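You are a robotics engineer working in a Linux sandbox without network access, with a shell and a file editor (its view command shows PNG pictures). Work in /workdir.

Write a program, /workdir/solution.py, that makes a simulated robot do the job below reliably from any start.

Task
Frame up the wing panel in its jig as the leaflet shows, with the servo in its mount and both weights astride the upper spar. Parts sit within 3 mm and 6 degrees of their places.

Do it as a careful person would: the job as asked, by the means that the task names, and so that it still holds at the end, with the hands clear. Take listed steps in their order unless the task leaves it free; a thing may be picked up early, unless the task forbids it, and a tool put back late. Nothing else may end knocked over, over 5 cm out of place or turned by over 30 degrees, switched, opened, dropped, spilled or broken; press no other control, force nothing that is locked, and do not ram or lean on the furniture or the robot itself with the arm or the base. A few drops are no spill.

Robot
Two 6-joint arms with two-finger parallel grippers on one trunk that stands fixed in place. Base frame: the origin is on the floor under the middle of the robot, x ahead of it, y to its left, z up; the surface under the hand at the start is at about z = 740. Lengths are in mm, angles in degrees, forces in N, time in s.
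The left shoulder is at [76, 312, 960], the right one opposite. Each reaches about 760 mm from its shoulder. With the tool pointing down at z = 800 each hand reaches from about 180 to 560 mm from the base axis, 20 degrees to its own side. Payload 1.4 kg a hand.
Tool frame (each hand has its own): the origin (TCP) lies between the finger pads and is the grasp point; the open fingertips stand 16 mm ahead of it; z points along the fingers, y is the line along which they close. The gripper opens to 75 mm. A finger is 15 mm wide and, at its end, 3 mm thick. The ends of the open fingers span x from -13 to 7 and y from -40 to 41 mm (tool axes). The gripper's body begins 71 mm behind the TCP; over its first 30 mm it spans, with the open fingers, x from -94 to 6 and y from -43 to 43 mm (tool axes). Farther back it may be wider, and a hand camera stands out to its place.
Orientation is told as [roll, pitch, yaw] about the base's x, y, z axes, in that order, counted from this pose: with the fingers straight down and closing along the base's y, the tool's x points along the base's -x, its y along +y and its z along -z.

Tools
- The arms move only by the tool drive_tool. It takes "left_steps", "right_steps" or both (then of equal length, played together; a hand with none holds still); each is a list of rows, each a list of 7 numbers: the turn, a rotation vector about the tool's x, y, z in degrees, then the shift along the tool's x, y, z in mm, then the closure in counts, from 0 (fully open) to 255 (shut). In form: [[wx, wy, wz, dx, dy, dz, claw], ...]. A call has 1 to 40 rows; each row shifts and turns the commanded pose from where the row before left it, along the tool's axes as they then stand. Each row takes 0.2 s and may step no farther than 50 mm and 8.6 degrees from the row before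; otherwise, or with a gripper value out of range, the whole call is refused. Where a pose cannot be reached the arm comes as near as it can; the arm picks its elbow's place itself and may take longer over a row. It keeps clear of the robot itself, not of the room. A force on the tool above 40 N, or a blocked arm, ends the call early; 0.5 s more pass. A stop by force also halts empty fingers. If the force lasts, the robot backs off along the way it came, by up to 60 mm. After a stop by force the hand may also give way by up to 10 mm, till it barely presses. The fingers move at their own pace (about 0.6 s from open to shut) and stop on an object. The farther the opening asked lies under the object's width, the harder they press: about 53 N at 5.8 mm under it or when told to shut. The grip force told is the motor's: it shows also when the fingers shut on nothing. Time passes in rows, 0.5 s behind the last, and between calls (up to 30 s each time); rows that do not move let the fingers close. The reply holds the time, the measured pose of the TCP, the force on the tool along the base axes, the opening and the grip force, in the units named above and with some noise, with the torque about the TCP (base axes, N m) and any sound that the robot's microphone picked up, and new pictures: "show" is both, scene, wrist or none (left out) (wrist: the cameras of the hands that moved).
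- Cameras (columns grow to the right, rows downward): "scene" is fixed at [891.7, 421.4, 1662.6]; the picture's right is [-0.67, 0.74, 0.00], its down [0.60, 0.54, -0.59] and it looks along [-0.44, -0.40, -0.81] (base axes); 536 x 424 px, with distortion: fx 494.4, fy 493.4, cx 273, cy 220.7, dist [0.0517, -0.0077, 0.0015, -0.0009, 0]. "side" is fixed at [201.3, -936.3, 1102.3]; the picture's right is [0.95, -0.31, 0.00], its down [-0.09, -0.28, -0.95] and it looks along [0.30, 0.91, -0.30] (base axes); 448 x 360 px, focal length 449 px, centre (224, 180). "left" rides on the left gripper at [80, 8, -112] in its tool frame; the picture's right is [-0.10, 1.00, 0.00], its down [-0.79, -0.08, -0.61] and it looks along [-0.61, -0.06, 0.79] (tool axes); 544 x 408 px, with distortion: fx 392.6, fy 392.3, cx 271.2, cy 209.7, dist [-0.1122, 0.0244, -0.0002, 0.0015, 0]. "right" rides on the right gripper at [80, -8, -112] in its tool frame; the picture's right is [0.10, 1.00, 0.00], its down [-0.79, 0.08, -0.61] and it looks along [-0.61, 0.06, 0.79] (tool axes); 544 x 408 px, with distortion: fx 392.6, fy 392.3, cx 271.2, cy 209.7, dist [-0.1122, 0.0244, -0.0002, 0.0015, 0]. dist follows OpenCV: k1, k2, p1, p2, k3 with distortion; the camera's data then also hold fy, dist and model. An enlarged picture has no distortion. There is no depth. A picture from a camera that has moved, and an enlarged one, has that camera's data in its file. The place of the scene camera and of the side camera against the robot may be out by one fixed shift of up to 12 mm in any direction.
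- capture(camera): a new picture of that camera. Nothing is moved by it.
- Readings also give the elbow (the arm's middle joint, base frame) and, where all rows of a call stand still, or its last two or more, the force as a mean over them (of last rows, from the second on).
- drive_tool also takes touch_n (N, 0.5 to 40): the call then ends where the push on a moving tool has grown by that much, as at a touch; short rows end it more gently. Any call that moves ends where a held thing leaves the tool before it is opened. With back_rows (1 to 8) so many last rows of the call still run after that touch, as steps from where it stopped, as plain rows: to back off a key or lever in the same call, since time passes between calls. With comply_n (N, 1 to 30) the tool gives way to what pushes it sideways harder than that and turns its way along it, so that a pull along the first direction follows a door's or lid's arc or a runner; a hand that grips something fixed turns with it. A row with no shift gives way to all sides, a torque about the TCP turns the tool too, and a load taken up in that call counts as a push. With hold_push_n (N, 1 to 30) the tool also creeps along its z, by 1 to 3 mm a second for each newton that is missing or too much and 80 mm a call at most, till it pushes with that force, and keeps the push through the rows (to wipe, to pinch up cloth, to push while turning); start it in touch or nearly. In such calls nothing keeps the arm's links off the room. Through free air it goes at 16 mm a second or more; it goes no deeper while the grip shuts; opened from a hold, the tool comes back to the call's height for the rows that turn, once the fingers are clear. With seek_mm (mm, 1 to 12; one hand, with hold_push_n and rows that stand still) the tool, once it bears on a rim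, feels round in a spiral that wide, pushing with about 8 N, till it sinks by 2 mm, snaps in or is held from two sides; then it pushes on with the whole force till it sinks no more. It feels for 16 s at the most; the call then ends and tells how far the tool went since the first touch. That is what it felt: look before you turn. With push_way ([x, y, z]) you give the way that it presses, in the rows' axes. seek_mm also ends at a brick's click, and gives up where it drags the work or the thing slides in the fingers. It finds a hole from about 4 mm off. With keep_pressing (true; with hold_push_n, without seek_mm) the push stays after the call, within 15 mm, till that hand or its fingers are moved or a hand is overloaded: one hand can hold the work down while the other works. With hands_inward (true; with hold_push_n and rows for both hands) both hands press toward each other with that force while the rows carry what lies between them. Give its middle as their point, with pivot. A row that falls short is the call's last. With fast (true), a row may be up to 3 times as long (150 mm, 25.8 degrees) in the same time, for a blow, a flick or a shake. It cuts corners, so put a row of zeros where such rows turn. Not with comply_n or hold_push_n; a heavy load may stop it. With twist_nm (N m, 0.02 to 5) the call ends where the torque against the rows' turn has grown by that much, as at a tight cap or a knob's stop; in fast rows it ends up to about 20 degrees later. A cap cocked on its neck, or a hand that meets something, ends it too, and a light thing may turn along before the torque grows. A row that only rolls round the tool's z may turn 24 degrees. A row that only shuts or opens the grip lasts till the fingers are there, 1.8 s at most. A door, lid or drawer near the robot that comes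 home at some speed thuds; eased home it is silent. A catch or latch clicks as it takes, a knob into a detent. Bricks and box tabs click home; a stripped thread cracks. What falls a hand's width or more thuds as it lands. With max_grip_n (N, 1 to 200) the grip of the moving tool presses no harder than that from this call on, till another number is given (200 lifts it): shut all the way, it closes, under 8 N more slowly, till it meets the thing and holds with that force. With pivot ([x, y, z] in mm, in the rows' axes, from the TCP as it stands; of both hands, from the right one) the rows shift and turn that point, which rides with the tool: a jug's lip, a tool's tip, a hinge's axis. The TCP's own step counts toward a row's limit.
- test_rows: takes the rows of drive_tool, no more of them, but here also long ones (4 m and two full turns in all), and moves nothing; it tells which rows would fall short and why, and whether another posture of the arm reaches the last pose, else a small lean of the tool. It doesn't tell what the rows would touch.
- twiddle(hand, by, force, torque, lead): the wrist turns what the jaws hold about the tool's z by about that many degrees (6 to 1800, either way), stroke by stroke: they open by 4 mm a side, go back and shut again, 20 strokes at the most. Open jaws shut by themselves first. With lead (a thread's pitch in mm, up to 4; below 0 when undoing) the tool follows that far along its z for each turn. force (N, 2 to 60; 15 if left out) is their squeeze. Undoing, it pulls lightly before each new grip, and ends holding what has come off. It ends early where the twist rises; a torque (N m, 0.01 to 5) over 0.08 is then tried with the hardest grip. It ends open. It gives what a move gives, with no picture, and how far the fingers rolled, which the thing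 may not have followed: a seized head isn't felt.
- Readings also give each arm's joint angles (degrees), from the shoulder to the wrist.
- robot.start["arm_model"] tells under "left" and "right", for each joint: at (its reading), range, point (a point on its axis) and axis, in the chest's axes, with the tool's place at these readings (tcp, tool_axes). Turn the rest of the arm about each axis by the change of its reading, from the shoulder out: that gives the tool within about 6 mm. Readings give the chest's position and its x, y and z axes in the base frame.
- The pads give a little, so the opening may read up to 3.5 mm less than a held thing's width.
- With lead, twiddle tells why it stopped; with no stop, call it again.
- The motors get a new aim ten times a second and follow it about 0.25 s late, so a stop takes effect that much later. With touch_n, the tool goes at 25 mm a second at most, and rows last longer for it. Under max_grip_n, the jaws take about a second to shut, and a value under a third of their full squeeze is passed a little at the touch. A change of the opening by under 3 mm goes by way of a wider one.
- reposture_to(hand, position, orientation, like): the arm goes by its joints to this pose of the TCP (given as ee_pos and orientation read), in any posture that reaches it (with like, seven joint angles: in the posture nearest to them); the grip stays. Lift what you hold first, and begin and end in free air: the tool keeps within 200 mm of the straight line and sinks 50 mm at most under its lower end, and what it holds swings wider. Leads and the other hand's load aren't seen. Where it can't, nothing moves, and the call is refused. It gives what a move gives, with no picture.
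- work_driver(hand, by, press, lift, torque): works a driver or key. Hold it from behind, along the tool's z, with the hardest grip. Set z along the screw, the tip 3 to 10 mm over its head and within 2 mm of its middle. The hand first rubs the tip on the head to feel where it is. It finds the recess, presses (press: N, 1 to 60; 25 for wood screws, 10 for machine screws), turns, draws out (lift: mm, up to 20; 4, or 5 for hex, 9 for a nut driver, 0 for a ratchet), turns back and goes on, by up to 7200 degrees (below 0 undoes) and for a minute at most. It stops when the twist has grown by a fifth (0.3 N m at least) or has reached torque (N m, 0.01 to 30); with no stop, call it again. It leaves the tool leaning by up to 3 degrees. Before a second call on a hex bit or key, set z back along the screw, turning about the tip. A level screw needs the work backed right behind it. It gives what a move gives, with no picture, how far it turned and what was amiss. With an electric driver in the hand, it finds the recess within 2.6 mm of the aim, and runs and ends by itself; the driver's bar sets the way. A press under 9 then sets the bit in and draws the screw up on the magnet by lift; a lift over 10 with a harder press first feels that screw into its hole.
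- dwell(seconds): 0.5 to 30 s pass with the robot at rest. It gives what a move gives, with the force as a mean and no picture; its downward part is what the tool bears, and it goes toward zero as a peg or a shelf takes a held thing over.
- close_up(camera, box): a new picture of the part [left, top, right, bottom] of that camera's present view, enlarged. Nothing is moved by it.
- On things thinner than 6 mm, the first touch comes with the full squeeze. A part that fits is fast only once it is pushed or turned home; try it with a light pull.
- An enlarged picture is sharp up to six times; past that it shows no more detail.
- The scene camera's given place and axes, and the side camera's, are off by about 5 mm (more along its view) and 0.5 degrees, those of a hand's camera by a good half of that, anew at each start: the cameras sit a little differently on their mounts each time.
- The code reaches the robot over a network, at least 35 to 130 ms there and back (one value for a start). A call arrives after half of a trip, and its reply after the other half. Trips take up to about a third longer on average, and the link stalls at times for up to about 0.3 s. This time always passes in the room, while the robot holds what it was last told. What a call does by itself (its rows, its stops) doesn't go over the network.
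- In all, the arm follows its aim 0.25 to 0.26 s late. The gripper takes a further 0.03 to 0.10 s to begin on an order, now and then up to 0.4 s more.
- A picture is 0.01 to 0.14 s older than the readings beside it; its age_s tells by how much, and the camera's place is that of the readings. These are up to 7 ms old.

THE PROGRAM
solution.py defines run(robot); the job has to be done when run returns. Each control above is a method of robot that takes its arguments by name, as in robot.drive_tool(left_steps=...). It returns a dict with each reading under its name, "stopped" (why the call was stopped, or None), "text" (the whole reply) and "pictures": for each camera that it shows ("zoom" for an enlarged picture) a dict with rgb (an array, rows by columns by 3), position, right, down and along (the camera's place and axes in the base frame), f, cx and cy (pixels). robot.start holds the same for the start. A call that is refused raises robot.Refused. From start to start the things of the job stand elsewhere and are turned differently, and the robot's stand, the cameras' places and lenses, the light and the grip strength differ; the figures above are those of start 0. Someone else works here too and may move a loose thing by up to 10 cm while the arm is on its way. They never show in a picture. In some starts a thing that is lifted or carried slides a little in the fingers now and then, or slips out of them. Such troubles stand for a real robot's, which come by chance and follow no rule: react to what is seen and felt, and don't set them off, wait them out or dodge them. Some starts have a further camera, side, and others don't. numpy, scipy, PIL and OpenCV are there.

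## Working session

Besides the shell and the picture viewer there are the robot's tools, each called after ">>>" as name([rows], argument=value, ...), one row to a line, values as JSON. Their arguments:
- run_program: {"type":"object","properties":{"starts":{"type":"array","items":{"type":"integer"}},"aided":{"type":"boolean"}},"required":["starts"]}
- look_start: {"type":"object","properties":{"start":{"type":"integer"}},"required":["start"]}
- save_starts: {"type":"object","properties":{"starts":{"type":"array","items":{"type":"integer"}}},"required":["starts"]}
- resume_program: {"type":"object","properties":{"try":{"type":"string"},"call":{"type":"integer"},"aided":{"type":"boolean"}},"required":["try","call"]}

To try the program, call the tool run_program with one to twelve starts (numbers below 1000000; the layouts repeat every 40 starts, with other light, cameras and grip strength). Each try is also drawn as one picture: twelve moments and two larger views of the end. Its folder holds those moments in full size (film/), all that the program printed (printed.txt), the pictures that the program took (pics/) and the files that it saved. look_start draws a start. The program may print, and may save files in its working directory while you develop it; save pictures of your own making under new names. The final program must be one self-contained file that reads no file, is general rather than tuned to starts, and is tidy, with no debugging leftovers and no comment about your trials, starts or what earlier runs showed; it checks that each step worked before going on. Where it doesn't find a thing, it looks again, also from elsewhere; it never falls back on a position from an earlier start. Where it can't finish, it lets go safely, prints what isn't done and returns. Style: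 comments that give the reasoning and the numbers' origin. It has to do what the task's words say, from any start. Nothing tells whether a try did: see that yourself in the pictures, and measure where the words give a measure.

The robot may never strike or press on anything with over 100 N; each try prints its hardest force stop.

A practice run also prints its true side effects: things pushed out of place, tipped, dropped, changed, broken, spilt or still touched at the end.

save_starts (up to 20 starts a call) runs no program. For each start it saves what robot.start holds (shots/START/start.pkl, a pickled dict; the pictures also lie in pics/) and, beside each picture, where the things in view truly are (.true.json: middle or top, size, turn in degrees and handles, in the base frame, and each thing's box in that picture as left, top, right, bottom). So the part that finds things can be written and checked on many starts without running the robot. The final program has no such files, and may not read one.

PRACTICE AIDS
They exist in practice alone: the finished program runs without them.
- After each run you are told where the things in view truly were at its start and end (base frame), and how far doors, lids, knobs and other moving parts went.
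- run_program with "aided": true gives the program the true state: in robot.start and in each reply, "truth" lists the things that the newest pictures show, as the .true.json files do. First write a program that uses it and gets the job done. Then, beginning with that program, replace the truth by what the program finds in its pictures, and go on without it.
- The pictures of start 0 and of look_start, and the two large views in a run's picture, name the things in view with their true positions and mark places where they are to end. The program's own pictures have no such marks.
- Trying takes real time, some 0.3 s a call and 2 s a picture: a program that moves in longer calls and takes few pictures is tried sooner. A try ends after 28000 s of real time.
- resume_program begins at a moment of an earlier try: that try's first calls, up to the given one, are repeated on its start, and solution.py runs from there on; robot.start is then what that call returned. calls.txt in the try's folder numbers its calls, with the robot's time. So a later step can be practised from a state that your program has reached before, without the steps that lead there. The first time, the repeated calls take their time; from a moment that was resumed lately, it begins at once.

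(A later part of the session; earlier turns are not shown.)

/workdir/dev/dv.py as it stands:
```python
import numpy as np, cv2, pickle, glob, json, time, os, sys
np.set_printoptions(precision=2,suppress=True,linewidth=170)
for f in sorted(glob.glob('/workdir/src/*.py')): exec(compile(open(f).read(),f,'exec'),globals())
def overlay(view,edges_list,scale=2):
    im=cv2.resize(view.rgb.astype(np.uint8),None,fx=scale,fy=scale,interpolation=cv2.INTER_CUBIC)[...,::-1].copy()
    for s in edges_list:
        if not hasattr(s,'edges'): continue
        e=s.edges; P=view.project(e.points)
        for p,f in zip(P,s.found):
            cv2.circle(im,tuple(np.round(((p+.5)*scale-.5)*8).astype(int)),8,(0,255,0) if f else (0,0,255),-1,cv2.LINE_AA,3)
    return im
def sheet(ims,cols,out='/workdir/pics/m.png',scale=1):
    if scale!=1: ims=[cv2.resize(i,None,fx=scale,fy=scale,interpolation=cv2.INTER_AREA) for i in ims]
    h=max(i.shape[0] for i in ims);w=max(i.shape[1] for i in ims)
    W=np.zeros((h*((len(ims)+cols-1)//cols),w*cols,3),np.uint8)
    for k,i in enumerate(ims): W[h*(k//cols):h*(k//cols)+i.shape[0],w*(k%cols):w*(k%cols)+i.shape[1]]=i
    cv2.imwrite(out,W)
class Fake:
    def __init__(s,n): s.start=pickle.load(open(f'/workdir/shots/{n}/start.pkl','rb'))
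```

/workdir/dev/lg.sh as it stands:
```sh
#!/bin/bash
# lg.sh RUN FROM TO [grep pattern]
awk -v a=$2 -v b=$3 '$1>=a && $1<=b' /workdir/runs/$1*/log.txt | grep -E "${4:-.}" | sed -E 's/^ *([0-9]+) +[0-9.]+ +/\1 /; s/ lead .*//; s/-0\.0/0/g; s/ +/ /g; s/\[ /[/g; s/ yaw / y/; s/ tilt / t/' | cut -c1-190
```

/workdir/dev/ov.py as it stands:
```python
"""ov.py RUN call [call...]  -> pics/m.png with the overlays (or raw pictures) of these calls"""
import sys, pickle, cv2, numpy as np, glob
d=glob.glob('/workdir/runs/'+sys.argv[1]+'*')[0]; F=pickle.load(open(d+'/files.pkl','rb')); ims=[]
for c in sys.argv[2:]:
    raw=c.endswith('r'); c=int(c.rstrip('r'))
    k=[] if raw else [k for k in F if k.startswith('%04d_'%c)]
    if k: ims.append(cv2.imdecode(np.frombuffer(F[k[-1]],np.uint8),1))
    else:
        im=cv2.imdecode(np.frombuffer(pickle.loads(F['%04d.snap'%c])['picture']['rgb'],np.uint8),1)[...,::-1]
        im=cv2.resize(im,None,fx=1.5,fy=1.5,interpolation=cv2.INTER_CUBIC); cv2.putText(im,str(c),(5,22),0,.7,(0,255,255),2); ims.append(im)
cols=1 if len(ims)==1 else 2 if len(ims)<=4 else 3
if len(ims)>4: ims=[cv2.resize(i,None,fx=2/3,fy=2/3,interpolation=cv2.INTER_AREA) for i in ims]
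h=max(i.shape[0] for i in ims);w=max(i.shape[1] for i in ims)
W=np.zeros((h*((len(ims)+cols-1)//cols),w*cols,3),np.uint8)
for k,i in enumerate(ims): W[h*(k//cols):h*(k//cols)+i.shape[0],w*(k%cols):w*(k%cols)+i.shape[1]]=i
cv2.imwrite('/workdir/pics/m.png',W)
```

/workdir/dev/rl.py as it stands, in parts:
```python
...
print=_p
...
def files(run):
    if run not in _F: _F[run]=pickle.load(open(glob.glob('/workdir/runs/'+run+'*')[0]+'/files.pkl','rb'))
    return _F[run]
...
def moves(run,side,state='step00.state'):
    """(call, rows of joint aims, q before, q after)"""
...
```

```bash
cd /workdir && dev/lg.sh 020 40 135
```

```text
40 look r jig True 0.89 713 tipshift [-1.1 0.7 0.3] tool (-76.2 0.3 141.5|-0.2 -9.8 0.2)
40 locate spruce spar True 0.97 241 (-25.4 0.3 0.8|-0.3 0.4 -179.6) TRUE [-25. 1. 4.] y90.0 t0 off [0.5 0.8 -0.8]
40 STEP 1 brown rib in slot 1 pics 15
40 PLAN brown rib left tip [-30. 0. 21.] from (-0.6 257.0 22.1|0.0 -15.0 0.0) to (-35.6 152.0 36.1|0.0 -15.0 0.0) cost 8.2 final True open 20.0 9.0
40 PICK
41 play r 24 tool (-186.7 -427.5 204.8|-0.1 -0.4 -0.6) w 0.0 F [-1.5 1. -0.3]
42 play l 18 tool (-0.3 256.6 38.9|0.2 -14.8 -0.1) w 20.2 F [0. -0.6 0.7]
43 look l jig True 0.87 554 tipshift [-0.4 0.4 -1. ] tool (-0.6 257.4 38.4|0.0 -14.7 0.1)
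43 locate brown rib True 0.65 64 (34.9 256.4 -14.2|-0.9 -0.1 -0.2) TRUE [35. 257. 0.] y-90.0 t0 off [0.1 0.4 0.4]
44 play l 1 tool (0.6 257.3 39.8|-1.2 -15.1 -0.1) w 20.2 F [1.8 -1. 0.7]
45 play l 8 tool (-1.3 256.6 21.9|-0.9 -15.2 0.1) w 20.2 F [0.1 0.4 1.3]
46 look l jig True 0.86 480 tipshift [-0.3 0.5 -0.5] tool (-1.6 256.9 21.8|-1.0 -15.0 0.2)
46 locate brown rib True 0.73 64 (36.0 255.3 -15.1|-2.8 -0.5 -0.3) TRUE [35. 257. 0.] y-90.0 t0 off [-0.9 1. 1.3]
47 play l 2 tool (0.0 256.1 21.2|-2.8 -15.4 0.4) w 20.2 F [2.3 -0.6 -0.6]
48 play l 3 tool (0.4 258.4 20.8|-2.3 -15.7 0.5) w 3.3 F [-0.2 0.7 -0.6]
49 play l 6 tool (0.9 257.8 35.0|-2.3 -16.0 0.3) w 3.3 F [3. -0.8 -1. ]
49 PUT
50 play l 18 tool (-35.6 152.3 67.3|0.0 -14.8 -0.1) w 3.3 F [1.9 -0.1 0.5]
50 LINE_UP
51 look l jig True 0.87 400 tipshift [-0.5 0.6 -0.9] tool (-36.1 152.8 66.7|0.3 -14.7 -0.1)
51 load True 0.79 37 at (-0.4 152.3 30.3|-0.2 0.2 0.2) slid (0.2 -0.7 0.4|-0.4 0.0 0.2) TRUE [-2. 153. 46.] y-90.0 t1 off [-1.7 0.7 1.9]
52 play l 8 tool (-36.3 153.0 47.3|0.6 -14.8 -0.5) w 3.3 F [0.4 0.2 0.2]
52 LINE_UP
53 look l jig True 0.90 439 tipshift [-0.2 0.5 -0.5] tool (-36.6 153.2 47.2|0.7 -14.7 -0.5)
53 load True 0.93 43 at (-0.9 152.6 11.0|0.6 0.2 -0.4) slid (0.1 -0.9 0.5|-0.2 0.0 -0.1) TRUE [-2. 153. 26.] y-90.0 t1 off [-1.1 0.5 1.2]
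54 play l 2 tool (-36.6 152.9 47.1|0.6 -14.8 0) w 3.3 F [0.9 -0.3 0.9]
55 play l 2 tool (-36.6 152.6 46.4|0.8 -15.0 -0.1) w 3.3 F [0.4 -0.2 0.2]
56 play l 2 tool (-35.5 154.3 46.2|0.8 -15.0 0.1) w 3.3 F [-0.1 0. 0.8]
57 play l 2 tool (-35.8 150.8 46.5|0.1 -15.0 -0.3) w 3.3 F [-0.4 0.8 -1.1]
58 play l 2 tool (-35.9 152.9 46.2|0.7 -15.0 0.2) w 3.3 F [0.2 0.3 0.8]
59 look l jig True 0.89 436 tipshift [-0.5 -0.4 -0.5] tool (-36.6 152.4 46.2|0.8 -14.9 0.0)
59 load True 0.81 44 at (-0.7 152.8 10.0|1.0 -0.1 0.6) slid (0.2 -0.3 0.4|0.2 0.0 0.4) TRUE [-2. 153. 26.] y-90.0 t1 off [-1.3 0.4 2.2]
60 play l 2 tool (-36.6 151.7 47.0|0.4 -14.5 -0.4) w 3.3 F [-0.9 0. -0.6]
61 play l 2 tool (-35.3 153.0 46.6|0.4 -15.0 -0.4) w 3.3 F [-1.8 1. -1.2]
62 play l 2 tool (-37.5 153.0 46.7|0.4 -14.6 -0.9) w 3.3 F [0.6 -0.6 -0.3]
63 play l 2 tool (-36.0 151.3 48.6|0.4 -15.3 -0.4) w 3.3 F [3.8 -1.1 -0.6]
64 play l 2 tool (-36.6 153.2 48.6|-0.4 -14.5 -0.2) w 3.3 F [0.2 -0.8 0. ]
65 look l jig True 0.89 441 tipshift [-1.2 -0.8 -0.9] tool (-37.4 152.3 48.1|-0.2 -14.4 -0.4)
65 load True 0.79 41 at (-1.8 151.6 11.6|-0.2 0.4 -0.1) slid (0.2 -0.4 0.4|0 0.0 0.4) TRUE [-3. 152. 27.] y-90.0 t1 off [-1.3 0.4 1.6]
66 play l 2 tool (-35.1 153.0 47.7|-0.2 -14.8 -0.2) w 3.3 F [-4.4 2.4 0.1]
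67 play l 2 tool (-36.9 152.4 47.8|-0.4 -14.6 -0.3) w 3.3 F [1.2 -0.9 -0.2]
68 play l 2 tool (-34.7 153.1 48.2|-0.2 -15.2 -0.2) w 3.3 F [3.2 -1.3 0.9]
69 play l 2 tool (-35.8 152.2 48.5|-0.5 -14.8 -0.3) w 3.3 F [0.3 0.3 0.2]
70 play l 2 tool (-37.5 152.9 47.1|-0.1 -14.6 -0.5) w 3.3 F [-3.5 2. 0.3]
71 look l jig True 0.88 418 tipshift [0.8 1.2 0. ] tool (-36.9 154.6 47.4|0.1 -14.5 -0.3)
71 load True 0.76 31 at (-1.4 154.5 11.1|1.1 0.4 0.2) slid (0.1 0.1 0.5|1.0 0.0 0.5) TRUE [-3. 154. 27.] y-90.0 t1 off [-1.7 -0.3 2.1]
72 play l 2 tool (-35.5 153.8 47.5|-0.7 -14.6 -0.2) w 3.3 F [-0.4 -0.3 0.2]
73 play l 2 tool (-36.0 153.1 47.5|-0.7 -14.6 -0.3) w 3.3 F [0.8 -0.2 -0.6]
74 play l 2 tool (-36.0 153.1 47.5|-0.7 -14.6 -0.3) w 3.3 F [-0.3 -0.1 0. ]
75 play l 2 tool (-35.1 151.1 46.9|-1.1 -14.9 -0.6) w 3.3 F [-2.6 3.5 -0.5]
76 play l 2 tool (-35.1 154.0 46.7|-0.6 -14.9 -0.2) w 3.3 F [0.8 -0.4 -0.6]
77 look l jig True 0.89 442 tipshift [-0.9 -0.7 -0.7] tool (-35.9 153.3 46.2|-0.6 -14.8 -0.4)
77 load True 0.88 44 at (-0.2 152.3 10.0|-0.3 0.1 -0.2) slid (0.1 -0.3 0.4|0.2 0.0 0.4) TRUE [-1. 152. 26.] y-90.0 t1 off [-0.8 -0.4 2.2]
78 play l 2 tool (-36.0 153.4 45.6|-0.7 -14.9 -0.2) w 3.3 F [-0.3 -0.3 -0.2]
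79 play l 2 tool (-34.9 151.8 49.1|-1.0 -14.7 -0.1) w 3.3 F [-4.4 2. -0.5]
80 play l 2 tool (-34.9 153.1 50.1|-1.0 -14.5 0) w 3.3 F [-0.1 -0.4 -0.2]
81 play l 2 tool (-35.6 152.6 49.9|-0.5 -14.6 -0.2) w 3.3 F [-1.5 0.9 0.1]
81 SEAT
82 play l 9 tool (-33.9 152.0 36.5|-0.8 -15.0 -0.1) w 3.3 F [0. -1. 2.1]
82 seat -> True
83 look l jig True 0.88 436 tipshift [0. 0.5 -0.2] tool (-33.9 152.6 36.5|-0.8 -14.9 -0.1)
83 load True 0.64 32 at (2.0 151.8 0.2|0 -0.1 0.2) slid (0.2 -0.2 0.3|0.7 0.0 0.4) TRUE [1. 152. 16.] y-90.0 t1 off [-1. 0.2 2. ]
84 play l 6 tool (-34.2 153.1 51.0|-0.8 -15.0 -0.1) w 3.3 F [0.4 -0.4 -1. ]
85 play l 2 tool (-35.2 153.4 47.4|-0.5 -15.2 -0.3) w 3.3 F [-0.7 0. 0.1]
85 LINE_UP
86 look l jig True 0.89 425 tipshift [-0. 0.7 -0.2] tool (-35.0 154.1 47.3|-0.4 -15.1 -0.2)
86 load True 0.98 45 at (1.0 152.7 11.3|-0.8 -0.3 -0.2) slid (0.1 -0.9 0.5|-0.4 0.0 0.0) TRUE [0. 154. 27.] y-90.0 t1 off [-0.9 1.1 1.9]
87 play l 2 tool (-36.8 153.5 46.2|0.4 -14.9 0.0) w 3.3 F [-1.1 1.2 0.2]
88 play l 2 tool (-36.3 151.9 46.1|0.3 -14.7 -0.5) w 3.3 F [-0.3 -0.4 -0.2]
89 play l 2 tool (-35.6 152.9 45.9|0.6 -14.9 -0.2) w 3.3 F [-0.1 -0.4 -0.6]
90 look l jig True 0.88 437 tipshift [-0.5 -0.3 -0.4] tool (-36.1 152.7 45.8|0.6 -14.7 -0.3)
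90 load True 0.86 44 at (-0.4 152.6 9.5|0.9 0.1 0.2) slid (0.2 -0.3 0.4|0.3 0.0 0.3) TRUE [-2. 153. 25.] y-90.0 t1 off [-1.6 0.6 1.7]
91 play l 2 tool (-36.2 153.8 46.5|0.5 -14.7 -0.5) w 3.3 F [2.8 -1.6 -0.6]
92 play l 2 tool (-36.2 151.6 46.9|0.1 -15.0 -0.5) w 3.3 F [0.2 -0.5 -0.2]
93 play l 2 tool (-36.6 153.0 46.9|0.6 -15.1 -0.3) w 3.3 F [-0.7 0.1 0. ]
94 play l 2 tool (-35.7 152.2 47.7|-0.2 -14.9 -0.3) w 3.3 F [-0.7 -0.2 0.5]
95 play l 2 tool (-35.4 153.7 47.8|0.2 -15.0 -0.4) w 3.3 F [1.1 -0.4 0. ]
95 SEAT
96 play l 8 tool (-33.3 152.6 39.7|-0.1 -15.6 -0.4) w 3.3 F [-1.5 0.3 3.6]
97 play l 11 tool (-33.0 153.0 40.4|-0.4 -15.7 -0.2) w 3.3 F [0.1 -0.9 2.7]
98 play l 18 tool (-32.9 152.7 40.3|-0.1 -15.4 -0.4) w 3.3 F [1.7 -0.7 2.1]
98 seat -> False
99 play l 6 tool (-31.2 151.5 54.2|0 -15.6 -0.3) w 3.4 F [-0.7 -0.2 -2. ]
100 play l 4 tool (-34.1 151.4 46.4|-0.4 -15.0 -0.3) w 3.4 F [0.1 -0.1 -0.1]
100 LINE_UP
101 look l jig True 0.88 423 tipshift [-0.8 -0.4 -0.2] tool (-34.6 151.3 46.6|-0.3 -14.9 -0.4)
101 load True 0.86 43 at (1.4 150.3 10.3|-0.5 -0.1 0) slid (0.2 -0.5 0.3|-0.2 0.0 0.5) TRUE [0. 151. 26.] y-90.0 t1 off [-1.3 0.6 1.9]
102 play l 2 tool (-36.5 153.5 46.0|0.3 -14.5 -0.5) w 3.4 F [1.1 0.3 0. ]
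103 play l 2 tool (-36.0 152.1 45.9|-0.3 -14.5 -0.6) w 3.4 F [0. 0.2 0.2]
104 play l 2 tool (-37.3 152.4 45.8|0 -14.4 -0.6) w 3.4 F [3.2 -2. -0.7]
105 play l 2 tool (-34.5 152.8 45.3|0.2 -15.0 -0.3) w 3.4 F [-2.4 1.3 0.2]
106 play l 2 tool (-36.9 152.9 45.2|0.2 -14.5 -0.7) w 3.4 F [0.8 0.1 0.5]
107 look l jig True 0.88 433 tipshift [0.1 0.7 -0.5] tool (-36.7 153.9 45.0|0.3 -14.3 -0.5)
107 load True 0.86 43 at (-1.2 152.3 8.5|-0.3 0.5 -0.9) slid (0.1 -1.5 0.5|-0.6 0.0 -0.4) TRUE [-2. 154. 24.] y-90.0 t1 off [-0.9 1.7 1.7]
108 play l 2 tool (-35.9 153.6 44.5|0.0 -14.7 0.1) w 3.4 F [2.6 -0.3 -1.7]
109 play l 2 tool (-37.4 155.6 45.4|0.3 -14.0 0.5) w 3.4 F [-3.8 1.3 -1. ]
110 play l 2 tool (-35.4 151.8 46.1|0.4 -15.2 0.3) w 3.4 F [1.1 0.5 -0.4]
111 play l 2 tool (-35.5 154.4 46.6|1.1 -15.0 0.2) w 3.4 F [-4.1 2. 0.6]
112 play l 2 tool (-36.2 150.4 46.4|0.4 -15.1 0.1) w 3.4 F [-2. 1.7 0.3]
113 look l jig True 0.87 409 tipshift [0.1 0.8 -0.5] tool (-35.8 151.2 46.1|0.5 -15.0 0.2)
113 load True 0.85 46 at (0.1 151.2 10.0|0.4 -0.2 0.6) slid (0.2 -0.5 0.4|0 0.0 0.3) TRUE [-1. 151. 26.] y-90.0 t0 off [-1.1 -0.1 2.2]
114 play l 2 tool (-37.5 153.2 45.1|0.5 -14.5 -0.5) w 3.4 F [-0.7 1. -0.2]
115 play l 2 tool (-34.0 150.0 47.8|0.3 -15.4 -0.2) w 3.4 F [3.7 -1.9 -0.4]
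116 play l 2 tool (-38.6 154.1 45.5|0.6 -14.1 -0.5) w 3.4 F [0.9 -0.2 -1.7]
117 play l 2 tool (-34.8 153.0 47.2|0.3 -14.8 -0.1) w 3.4 F [-2.4 0.4 -0.6]
118 play l 2 tool (-35.1 151.3 49.1|-0.2 -14.5 -0.6) w 3.4 F [-1.3 -0.8 -1. ]
119 look l jig True 0.87 429 tipshift [-0.6 -0.8 -0.4] tool (-35.8 150.6 48.8|-0.1 -14.4 -0.7)
119 load True 0.84 41 at (-0.2 149.4 12.3|-0.4 0.4 -0.6) slid (0.2 -0.7 0.4|-0.3 0.0 0.1) TRUE [-1. 150. 28.] y-91.0 t1 off [-0.9 0.5 1.9]
120 play l 2 tool (-33.6 151.8 48.4|0.5 -15.1 0.1) w 3.4 F [-0.2 0.2 0.2]
121 play l 2 tool (-37.4 153.1 46.1|0.6 -14.5 -0.4) w 3.4 F [1.1 0. 0.6]
122 play l 2 tool (-35.8 151.9 46.1|0.6 -14.9 -0.2) w 3.4 F [-4.8 4.1 -0.2]
123 play l 2 tool (-36.4 154.6 45.5|0.9 -14.7 -0.2) w 3.4 F [-0.4 0.5 0. ]
124 play l 2 tool (-33.6 151.9 46.9|-0.2 -15.1 0) w 3.4 F [4.4 -4.1 -0.3]
125 look l jig True 0.88 418 tipshift [-0.4 -0.1 -0.8] tool (-34.3 151.6 46.3|0 -15.0 -0.2)
125 load True 0.81 43 at (1.6 151.0 10.1|-0.1 -0.1 0.0) slid (0.2 -0.5 0.4|0 0.0 0.2) TRUE [0. 151. 26.] y-90.0 t0 off [-1.6 0. 2.1]
126 play l 2 tool (-38.6 152.5 44.2|0.5 -14.3 -0.6) w 3.4 F [2.2 -1.8 -0.2]
127 play l 2 tool (-35.1 152.3 44.1|0.7 -15.2 -0.2) w 3.4 F [-0.6 0.9 0.5]
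128 play l 2 tool (-36.1 152.5 46.1|0.6 -15.0 -0.3) w 3.4 F [-1.1 0. -0.8]
128 SEAT
129 play l 7 tool (-34.0 152.4 39.3|0.2 -15.2 -0.4) w 3.4 F [-0.4 -0.7 3.5]
130 play l 11 tool (-33.9 151.9 40.0|0.2 -15.6 -0.1) w 3.4 F [1.5 -1.6 1.2]
131 play l 18 tool (-33.3 152.7 39.9|0.4 -15.5 -0.4) w 3.4 F [1.2 -1.2 2.1]
131 seat -> False
132 play l 6 tool (-31.7 152.6 55.1|0.1 -15.9 -0.2) w 3.4 F [0. -0.2 -1.4]
133 play l 4 tool (-34.9 152.6 46.9|-0.1 -15.1 -0.3) w 3.4 F [1.8 -2.2 -0.2]
133 LINE_UP
134 look l jig True 0.88 426 tipshift [-0.6 -0.8 -0.4] tool (-35.4 152.1 47.0|0 -15.1 -0.5)
134 load True 0.88 43 at (0.5 151.5 10.8|0 -0.2 0.1) slid (0.2 -0.2 0.4|0.0 0.0 0.6) TRUE [-1. 152. 27.] y-90.0 t0 off [-1.5 0.5 2.4]
135 play l 2 tool (-37.9 153.3 45.6|0.4 -14.4 -1.0) w 3.4 F [-1.4 0.8 -0.2]
```

```bash
cd /workdir && ls -la --time-style=full-iso runs/012_start2 runs/012_start4 runs/013_start2 runs/013_start13 | grep -E "printed|log.pkl|calls|:$"; tail -3 runs/020_start0/log.txt | cut -c1-200; cat runs/020_start0/printed.txt | tail -5; tail -3 runs/020_start0/calls.txt | cut -c1-200; python3 dev/ov.py 020 43 46 53 83
```

```text
runs/012_start2:
-rw-r--r--  1 agent agent     821 1970-01-01 00:00:00.000000000 +0000 calls.txt
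-rw-r--r--  1 agent agent 8713522 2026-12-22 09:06:04.234813931 +0000 log.pkl
-rw-r--r--  1 agent agent     180 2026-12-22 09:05:26.926815606 +0000 printed.txt
runs/012_start4:
-rw-r--r--  1 agent agent     1303 1970-01-01 00:00:00.000000000 +0000 calls.txt
-rw-r--r--  1 agent agent 14745670 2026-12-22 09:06:48.006811965 +0000 log.pkl
-rw-r--r--  1 agent agent      284 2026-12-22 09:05:23.490815761 +0000 printed.txt
runs/013_start13:
-rw-r--r--  1 agent agent     1090 1970-01-01 00:00:00.000000000 +0000 calls.txt
-rw-r--r--  1 agent agent 12734795 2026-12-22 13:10:43.267467251 +0000 log.pkl
-rw-r--r--  1 agent agent      242 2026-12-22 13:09:28.127464504 +0000 printed.txt
runs/013_start2:
-rw-r--r--  1 agent agent     1049 1970-01-01 00:00:00.000000000 +0000 calls.txt
-rw-r--r--  1 agent agent 12734795 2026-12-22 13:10:39.599467116 +0000 log.pkl
-rw-r--r--  1 agent agent      316 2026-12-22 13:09:32.367464659 +0000 printed.txt
 438  626.5 PRINT no hand can grip the brown rib where it lies
 439  636.5   play l 15 tool (-181.5 427.0 201.8|0.0 -0.3 -0.4) w 0.0 F [-0.9 -0.6 -0.4] lead [-0.14, -0.54, -0.44, 0.64, -0.22, -0.18]
 439  636.5 PRINT Not done: brown rib in slot 1, brown rib in slot 2, orange rib in slot 6, orange rib in slot 5, balsa rib in slot 9, balsa rib in slot 8, balsa rib in slot 7, balsa rib in slot 4, ba
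[433] the brown rib is not where it was
[438] no hand can grip the brown rib where it lies
[439] Not done: brown rib in slot 1, brown rib in slot 2, orange rib in slot 6, orange rib in slot 5, balsa rib in slot 9, balsa rib in slot 8, balsa rib in slot 7, balsa rib in slot 4, balsa rib in slot 3, leading edge, trailing edge, front carbon spar, rear carbon spar, upper spar, servo mount, servo, weight by the root, weight by the tip
calls 439 pics 82 t 636 real 1203
437 626.5 s drive_tool
438 626.5 s close_up
439 636.5 s drive_tool
```

View /workdir/pics/m.png

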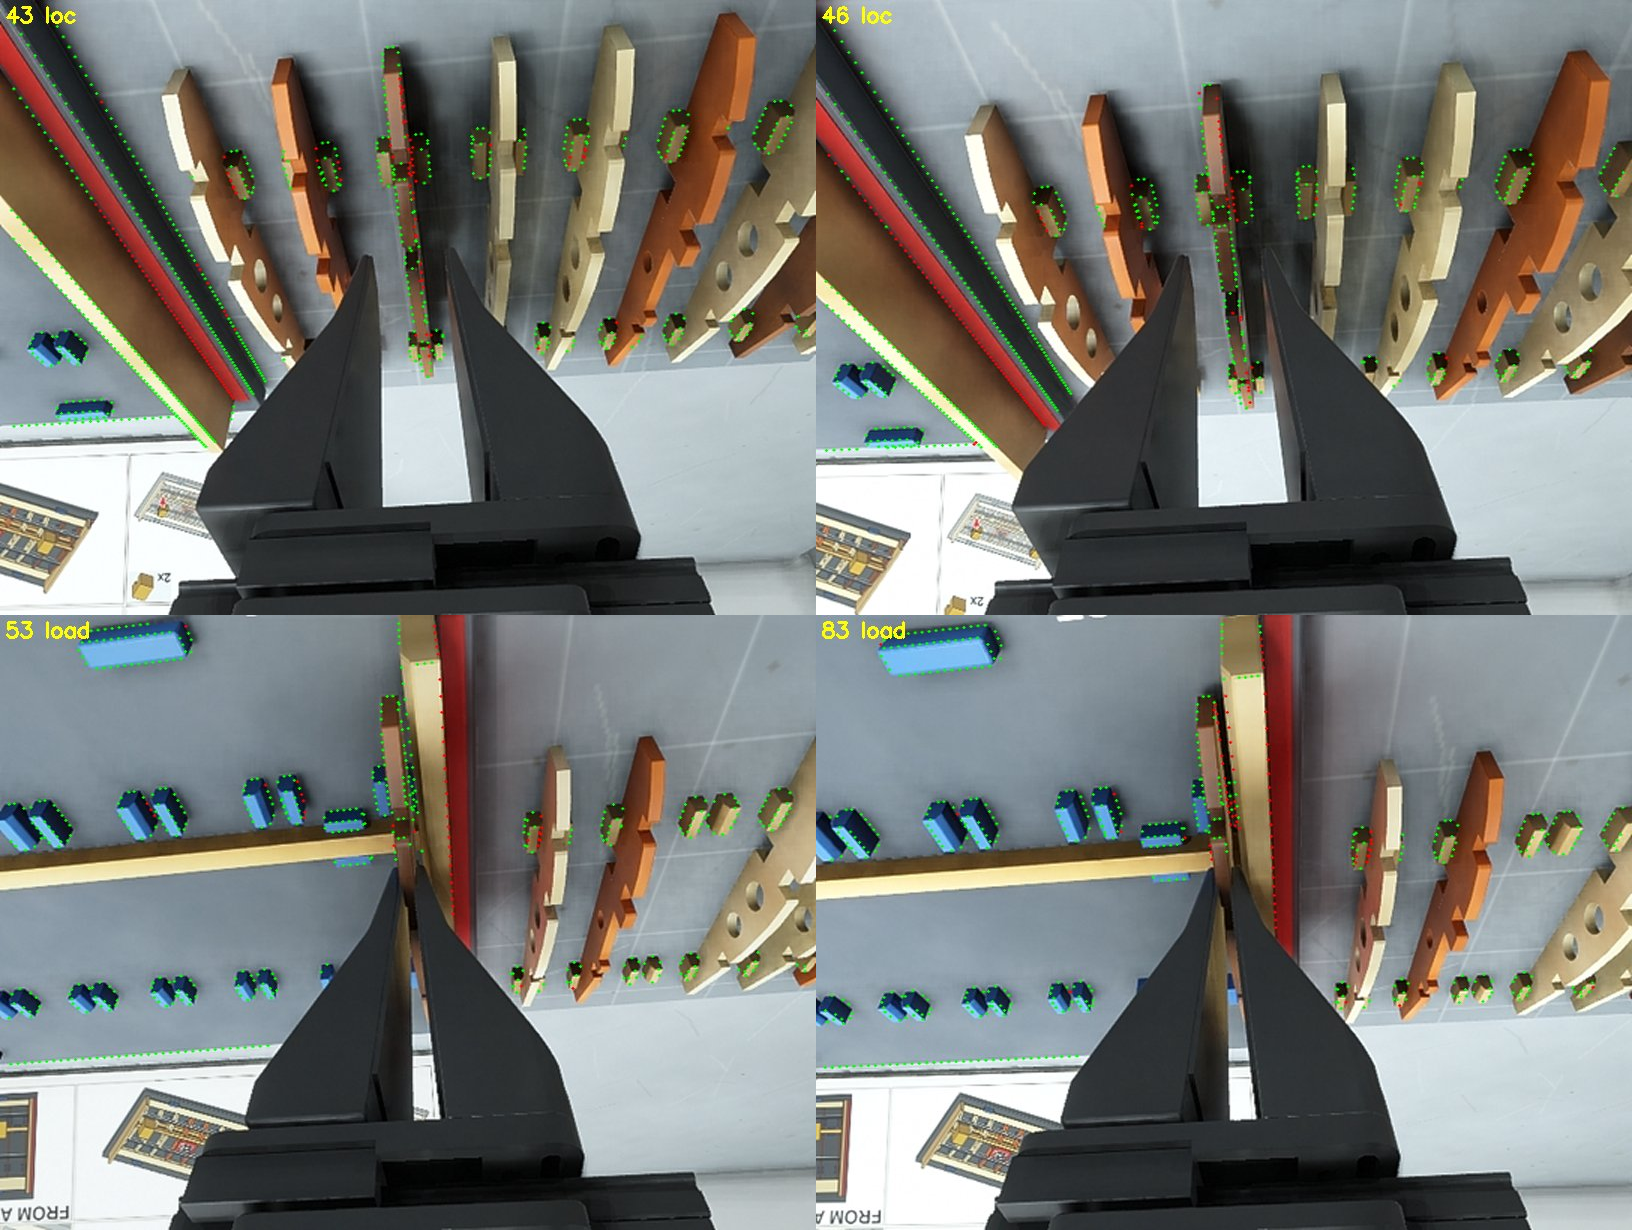

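```bash
cd /workdir && cat > /tmp/lag.py <<'E'
exec(open('/workdir/dev/rl.py').read())
F=files('020')
for side in ('left','right'):
    M=moves('020',side)
    free=[]
    for c,aims,q0,q1 in M:
        d=q1-q0; lead=aims[-1]-q1; last=aims[-1]-aims[max(0,len(aims)-3)]
        free.append((c,len(aims)-1,d,lead,last))
    print(side,len(free))
    for j in range(6):
        for name,sel in (('short',lambda n:n==2),('long',lambda n:n>3)):
            pos=[l[j] for c,n,d,l,la in free if sel(n) and d[j]>.1 and la[j]>0.02]
            neg=[l[j] for c,n,d,l,la in free if sel(n) and d[j]<-.1 and la[j]<-0.02]
            if len(pos)>2 and len(neg)>2:
                mad=lambda x:1.48*np.median(abs(np.array(x)-np.median(x)))
                print(j,name,'n',len(pos),len(neg),'pos %.2f+-%.2f neg %.2f+-%.2f  lag %.2f sag %.2f'%(np.median(pos),mad(pos),np.median(neg),mad(neg),(np.median(pos)-np.median(neg))/2,(np.median(pos)+np.median(neg))/2))
M=moves('020','left')
for c,aims,q0,q1 in M:
    if 50<=c<=100: print(c,len(aims)-1,'daim',aims[-1]-aims[0],'dq',q1-q0,'lead',aims[-1]-q1)
E
python3 /tmp/lag.py
```

```text
left 331
0 short n 11 12 pos 0.10+-0.06 neg -0.18+-0.12  lag 0.14 sag -0.04
0 long n 6 21 pos 0.13+-0.07 neg -0.02+-0.06  lag 0.08 sag 0.05
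1 short n 9 17 pos 0.22+-0.19 neg -0.63+-0.14  lag 0.43 sag -0.20
1 long n 43 49 pos 0.68+-0.53 neg -0.44+-0.46  lag 0.56 sag 0.12
2 short n 22 32 pos 0.14+-0.20 neg 0.05+-0.19  lag 0.04 sag 0.10
2 long n 61 29 pos 0.50+-0.31 neg -0.17+-0.32  lag 0.33 sag 0.17
3 short n 68 66 pos 0.12+-0.23 neg -0.14+-0.19  lag 0.13 sag -0.01
3 long n 31 64 pos 0.26+-0.26 neg -0.62+-0.52  lag 0.44 sag -0.18
4 short n 80 70 pos 0.14+-0.11 neg -0.22+-0.14  lag 0.18 sag -0.04
4 long n 20 5 pos 0.18+-0.15 neg -0.31+-0.13  lag 0.24 sag -0.06
5 short n 69 67 pos 0.14+-0.13 neg -0.14+-0.16  lag 0.14 sag 0.00
5 long n 15 7 pos 0.06+-0.13 neg -0.08+-0.16  lag 0.07 sag -0.01
right 15
1 long n 5 3 pos 0.79+-0.15 neg -0.46+-0.00  lag 0.62 sag 0.16
3 long n 3 4 pos -0.07+-0.01 neg -0.31+-0.26  lag 0.12 sag -0.19
50 18 daim [16.51 -0.07 -6.95 10.71  6.43 15.94] dq [16.1  -0.69 -7.48 11.25  5.73 15.37] lead [0.18 0.14 0.15 0.08 0.31 0.41]
52 8 daim [ 0.06  1.95  1.9  -3.82  0.16 -0.62] dq [ 0.13  1.82  1.85 -3.5   0.28 -0.24] lead [ 0.12  0.27  0.21 -0.23  0.19  0.03]
54 2 daim [ 0.   -0.01 -0.15  0.09  0.1   0.82] dq [ 0.03 -0.01 -0.03  0.05  0.04  0.52] lead [ 0.08  0.27  0.08 -0.2   0.25  0.34]
55 2 daim [-0.01 -0.01  0.   -0.19  0.04 -0.47] dq [ 0.14  0.01  0.16 -0.25  0.28  0.03] lead [-0.06  0.25 -0.08 -0.14  0.01 -0.16]
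56 2 daim [ 0.    0.   -0.01 -0.18  0.22  0.04] dq [-0.29  0.06 -0.02 -0.05 -0.02 -0.09] lead [ 0.23  0.2  -0.06 -0.28  0.25 -0.04]
57 2 daim [ 0.    0.01 -0.01 -0.07 -1.14 -0.22] dq [ 0.2  -0.03  0.03 -0.38 -0.66 -0.24] lead [ 0.03  0.23 -0.11  0.02 -0.23 -0.01]
58 2 daim [-0.   -0.02  0.02  0.63  1.06  0.62] dq [-0.02  0.07 -0.05  0.39  0.72  0.52] lead [ 0.05  0.14 -0.04  0.26  0.1   0.09]
60 2 daim [-0.41 -0.   -0.63  0.42 -1.28 -1.12] dq [-0.11  0.11 -0.48  0.53 -0.74 -0.57] lead [-0.25  0.03 -0.19  0.14 -0.44 -0.46]
61 2 daim [ 0.08 -0.9   0.88 -0.95  0.87 -0.02] dq [-0.14 -0.21  0.53 -0.77  0.21 -0.19] lead [-0.03 -0.65  0.16 -0.03  0.23 -0.29]
62 2 daim [ 0.    0.03  0.    0.44 -0.83 -0.06] dq [ 0.06 -0.13  0.2   0.23 -0.3  -0.39] lead [-0.09 -0.48 -0.04  0.17 -0.3   0.04]
63 2 daim [ 0.   -0.01  0.   -0.76  0.71  0.64] dq [ 0.26 -0.23 -0.04 -0.26  0.52  0.66] lead [-0.34 -0.26  0.01 -0.33 -0.12  0.02]
64 2 daim [-0.54  0.    0.01  0.64 -1.43 -0.72] dq [-0.59 -0.03  0.05  0.29 -1.09 -0.32] lead [-0.3  -0.24 -0.04  0.01 -0.46 -0.37]
66 2 daim [-0.   -0.01  0.01 -0.52  0.87  0.  ] dq [-0.15  0.13 -0.16 -0.32  0.18 -0.09] lead [-0.15 -0.38  0.14 -0.18  0.23 -0.28]
67 2 daim [ 0.    0.02 -0.03  0.51 -0.82  0.  ] dq [ 0.07 -0.14  0.22  0.08 -0.33 -0.01] lead [-0.22 -0.22 -0.11  0.25 -0.26 -0.27]
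68 2 daim [ 0.01 -0.01  0.01 -0.7   0.74  0.01] dq [-0.02 -0.07  0.07 -0.43  0.49  0.02] lead [-0.19 -0.16 -0.17 -0.02  0.   -0.28]
69 2 daim [ 0.   -0.01  0.01  0.56 -0.74  0.01] dq [ 0.05  0.06 -0.2   0.39 -0.38 -0.01] lead [-0.23 -0.23  0.04  0.15 -0.35 -0.25]
70 2 daim [-0.01 -0.   -0.    0.18  0.65 -0.01] dq [ 0.14  0.05  0.27  0.04  0.24 -0.02] lead [-0.38 -0.29 -0.23  0.29  0.06 -0.25]
72 2 daim [-0.    0.01  0.32 -0.89 -0.9  -0.26] dq [-0.33 -0.01 -0.06 -0.21 -0.72 -0.25] lead [-0.05 -0.27  0.15 -0.38 -0.12 -0.25]
73 2 daim [ 0.01 -0.01  0.09 -0.16 -0.46 -0.09] dq [ 0.11 -0.02  0.03 -0.01  0.    0.01] lead [-0.16 -0.26  0.2  -0.53 -0.58 -0.36]
74 2 daim [-0.    0.    0.09 -0.17  0.11  0.04] dq [0. 0. 0. 0. 0. 0.] lead [-0.16 -0.26  0.3  -0.69 -0.47 -0.32]
75 2 daim [-0.01  0.01  0.03 -0.12 -0.02 -0.02] dq [ 0.11 -0.02  0.27 -0.81 -0.21 -0.26] lead [-0.27 -0.24  0.06  0.   -0.28 -0.07]
76 2 daim [ 0.01 -0.01  0.01  0.57  0.89  0.51] dq [-0.14 -0.04  0.1   0.25  0.59  0.28] lead [-0.12 -0.2  -0.04  0.32  0.02  0.16]
78 2 daim [-0.01  0.01 -0.01 -0.47 -0.61  0.13] dq [-0.06 -0.04  0.21 -0.25 -0.14  0.13] lead [-0.07 -0.15 -0.26  0.1  -0.45  0.17]
79 2 daim [ 0.   -0.02 -0.56  0.84 -0.09 -0.01] dq [-0.01  0.03 -0.91  0.91 -0.36  0.  ] lead [-0.06 -0.2   0.1   0.03 -0.18  0.15]
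80 2 daim [ 0.    0.02 -0.03  0.51  0.6   0.01] dq [-0.15 -0.05 -0.16  0.43 -0.02 -0.02] lead [ 0.1  -0.14  0.23  0.11  0.44  0.18]
81 2 daim [ 0.3  -0.01  0.02  0.18  0.41  0.07] dq [ 0.3   0.06 -0.06  0.16  0.51  0.11] lead [ 0.1  -0.21  0.31  0.14  0.34  0.15]
82 9 daim [ 0.    2.2   1.51 -3.54 -0.01 -0.  ] dq [-0.05  1.3   1.31 -3.1  -0.06 -0.01] lead [ 0.15  0.7   0.5  -0.31  0.39  0.16]
84 6 daim [-0.08 -2.81 -1.87  3.19 -0.1  -0.06] dq [-0.07 -1.58 -1.04  2.62 -0.02 -0.07] lead [ 0.14 -0.53 -0.32  0.26  0.3   0.17]
85 2 daim [ 0.1   1.01  1.35 -1.25  0.   -0.49] dq [ 0.18  0.12  0.75 -0.9   0.35 -0.03] lead [ 0.06  0.36  0.28 -0.09 -0.05 -0.29]
87 2 daim [ 0.4   0.44 -1.32  1.41  0.95  0.94] dq [ 0.39  0.42 -0.5   0.85  0.78  0.67] lead [ 0.07  0.37 -0.55  0.48  0.12 -0.01]
88 2 daim [ 0.   -0.03 -0.04 -0.04 -0.56 -0.49] dq [ 0.07  0.32 -0.53  0.29 -0.29 -0.4 ] lead [ 0.    0.02 -0.06  0.16 -0.16 -0.1 ]
89 2 daim [ 0.    0.02 -0.03  0.02  0.8   0.62] dq [-0.02  0.02  0.01 -0.03  0.43  0.27] lead [ 0.02  0.02 -0.1   0.2   0.22  0.25]
91 2 daim [ 0.   -0.87  0.51 -0.52 -0.64 -0.69] dq [-0.23 -0.25  0.21 -0.02 -0.33 -0.43] lead [ 0.26 -0.6   0.2  -0.31 -0.09 -0.01]
92 2 daim [-0.02  0.01  0.01 -0.18 -0.36  0.45] dq [ 0.19 -0.18  0.24 -0.5  -0.16  0.13] lead [ 0.05 -0.41 -0.04  0.02 -0.3   0.31]
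93 2 daim [-0.01  0.01 -0.01  0.43  0.92  0.07] dq [ 0.06  0.02 -0.04  0.35  0.59  0.29] lead [-0.02 -0.42 -0.01  0.1   0.03  0.09]
94 2 daim [-0.36 -0.01  0.01 -0.59 -1.21 -0.66] dq [-0.28 -0.02 -0.14 -0.09 -0.86 -0.29] lead [-0.1  -0.41  0.14 -0.4  -0.32 -0.28]
95 2 daim [-0.    0.01 -0.01  0.64  0.61 -0.02] dq [-0.03 -0.03  0.04  0.08  0.37 -0.12] lead [-0.06 -0.37  0.1   0.16 -0.08 -0.18]
96 8 daim [ 0.    2.12  1.41 -3.16 -0.    0.  ] dq [ 0.01  0.74  0.91 -2.32  0.03 -0.09] lead [-0.07  1.01  0.6  -0.67 -0.11 -0.09]
97 11 daim [-0.02 -1.    0.01 -0.    0.14  0.41] dq [-0.15 -0.24  0.26 -0.25 -0.2   0.02] lead [ 0.05  0.26  0.35 -0.43  0.24  0.3 ]
98 18 daim [ 0.01  0.    0.01 -0.01  0.    0.01] dq [ 0.07  0.37 -0.66  0.69  0.08 -0.07] lead [-0.01 -0.11  1.02 -1.12  0.15  0.38]
99 6 daim [-0.01 -2.03 -2.44  3.87 -0.1  -0.16] dq [ 0.08 -1.07 -1.71  2.63  0.14  0.15] lead [-0.09 -1.07  0.29  0.12 -0.09  0.08]
100 4 daim [-0.03  1.5   1.47 -1.53 -0.92  0.19] dq [-0.02  0.53  1.07 -1.23 -0.56  0.04] lead [-0.1  -0.1   0.69 -0.18 -0.44  0.22]
```

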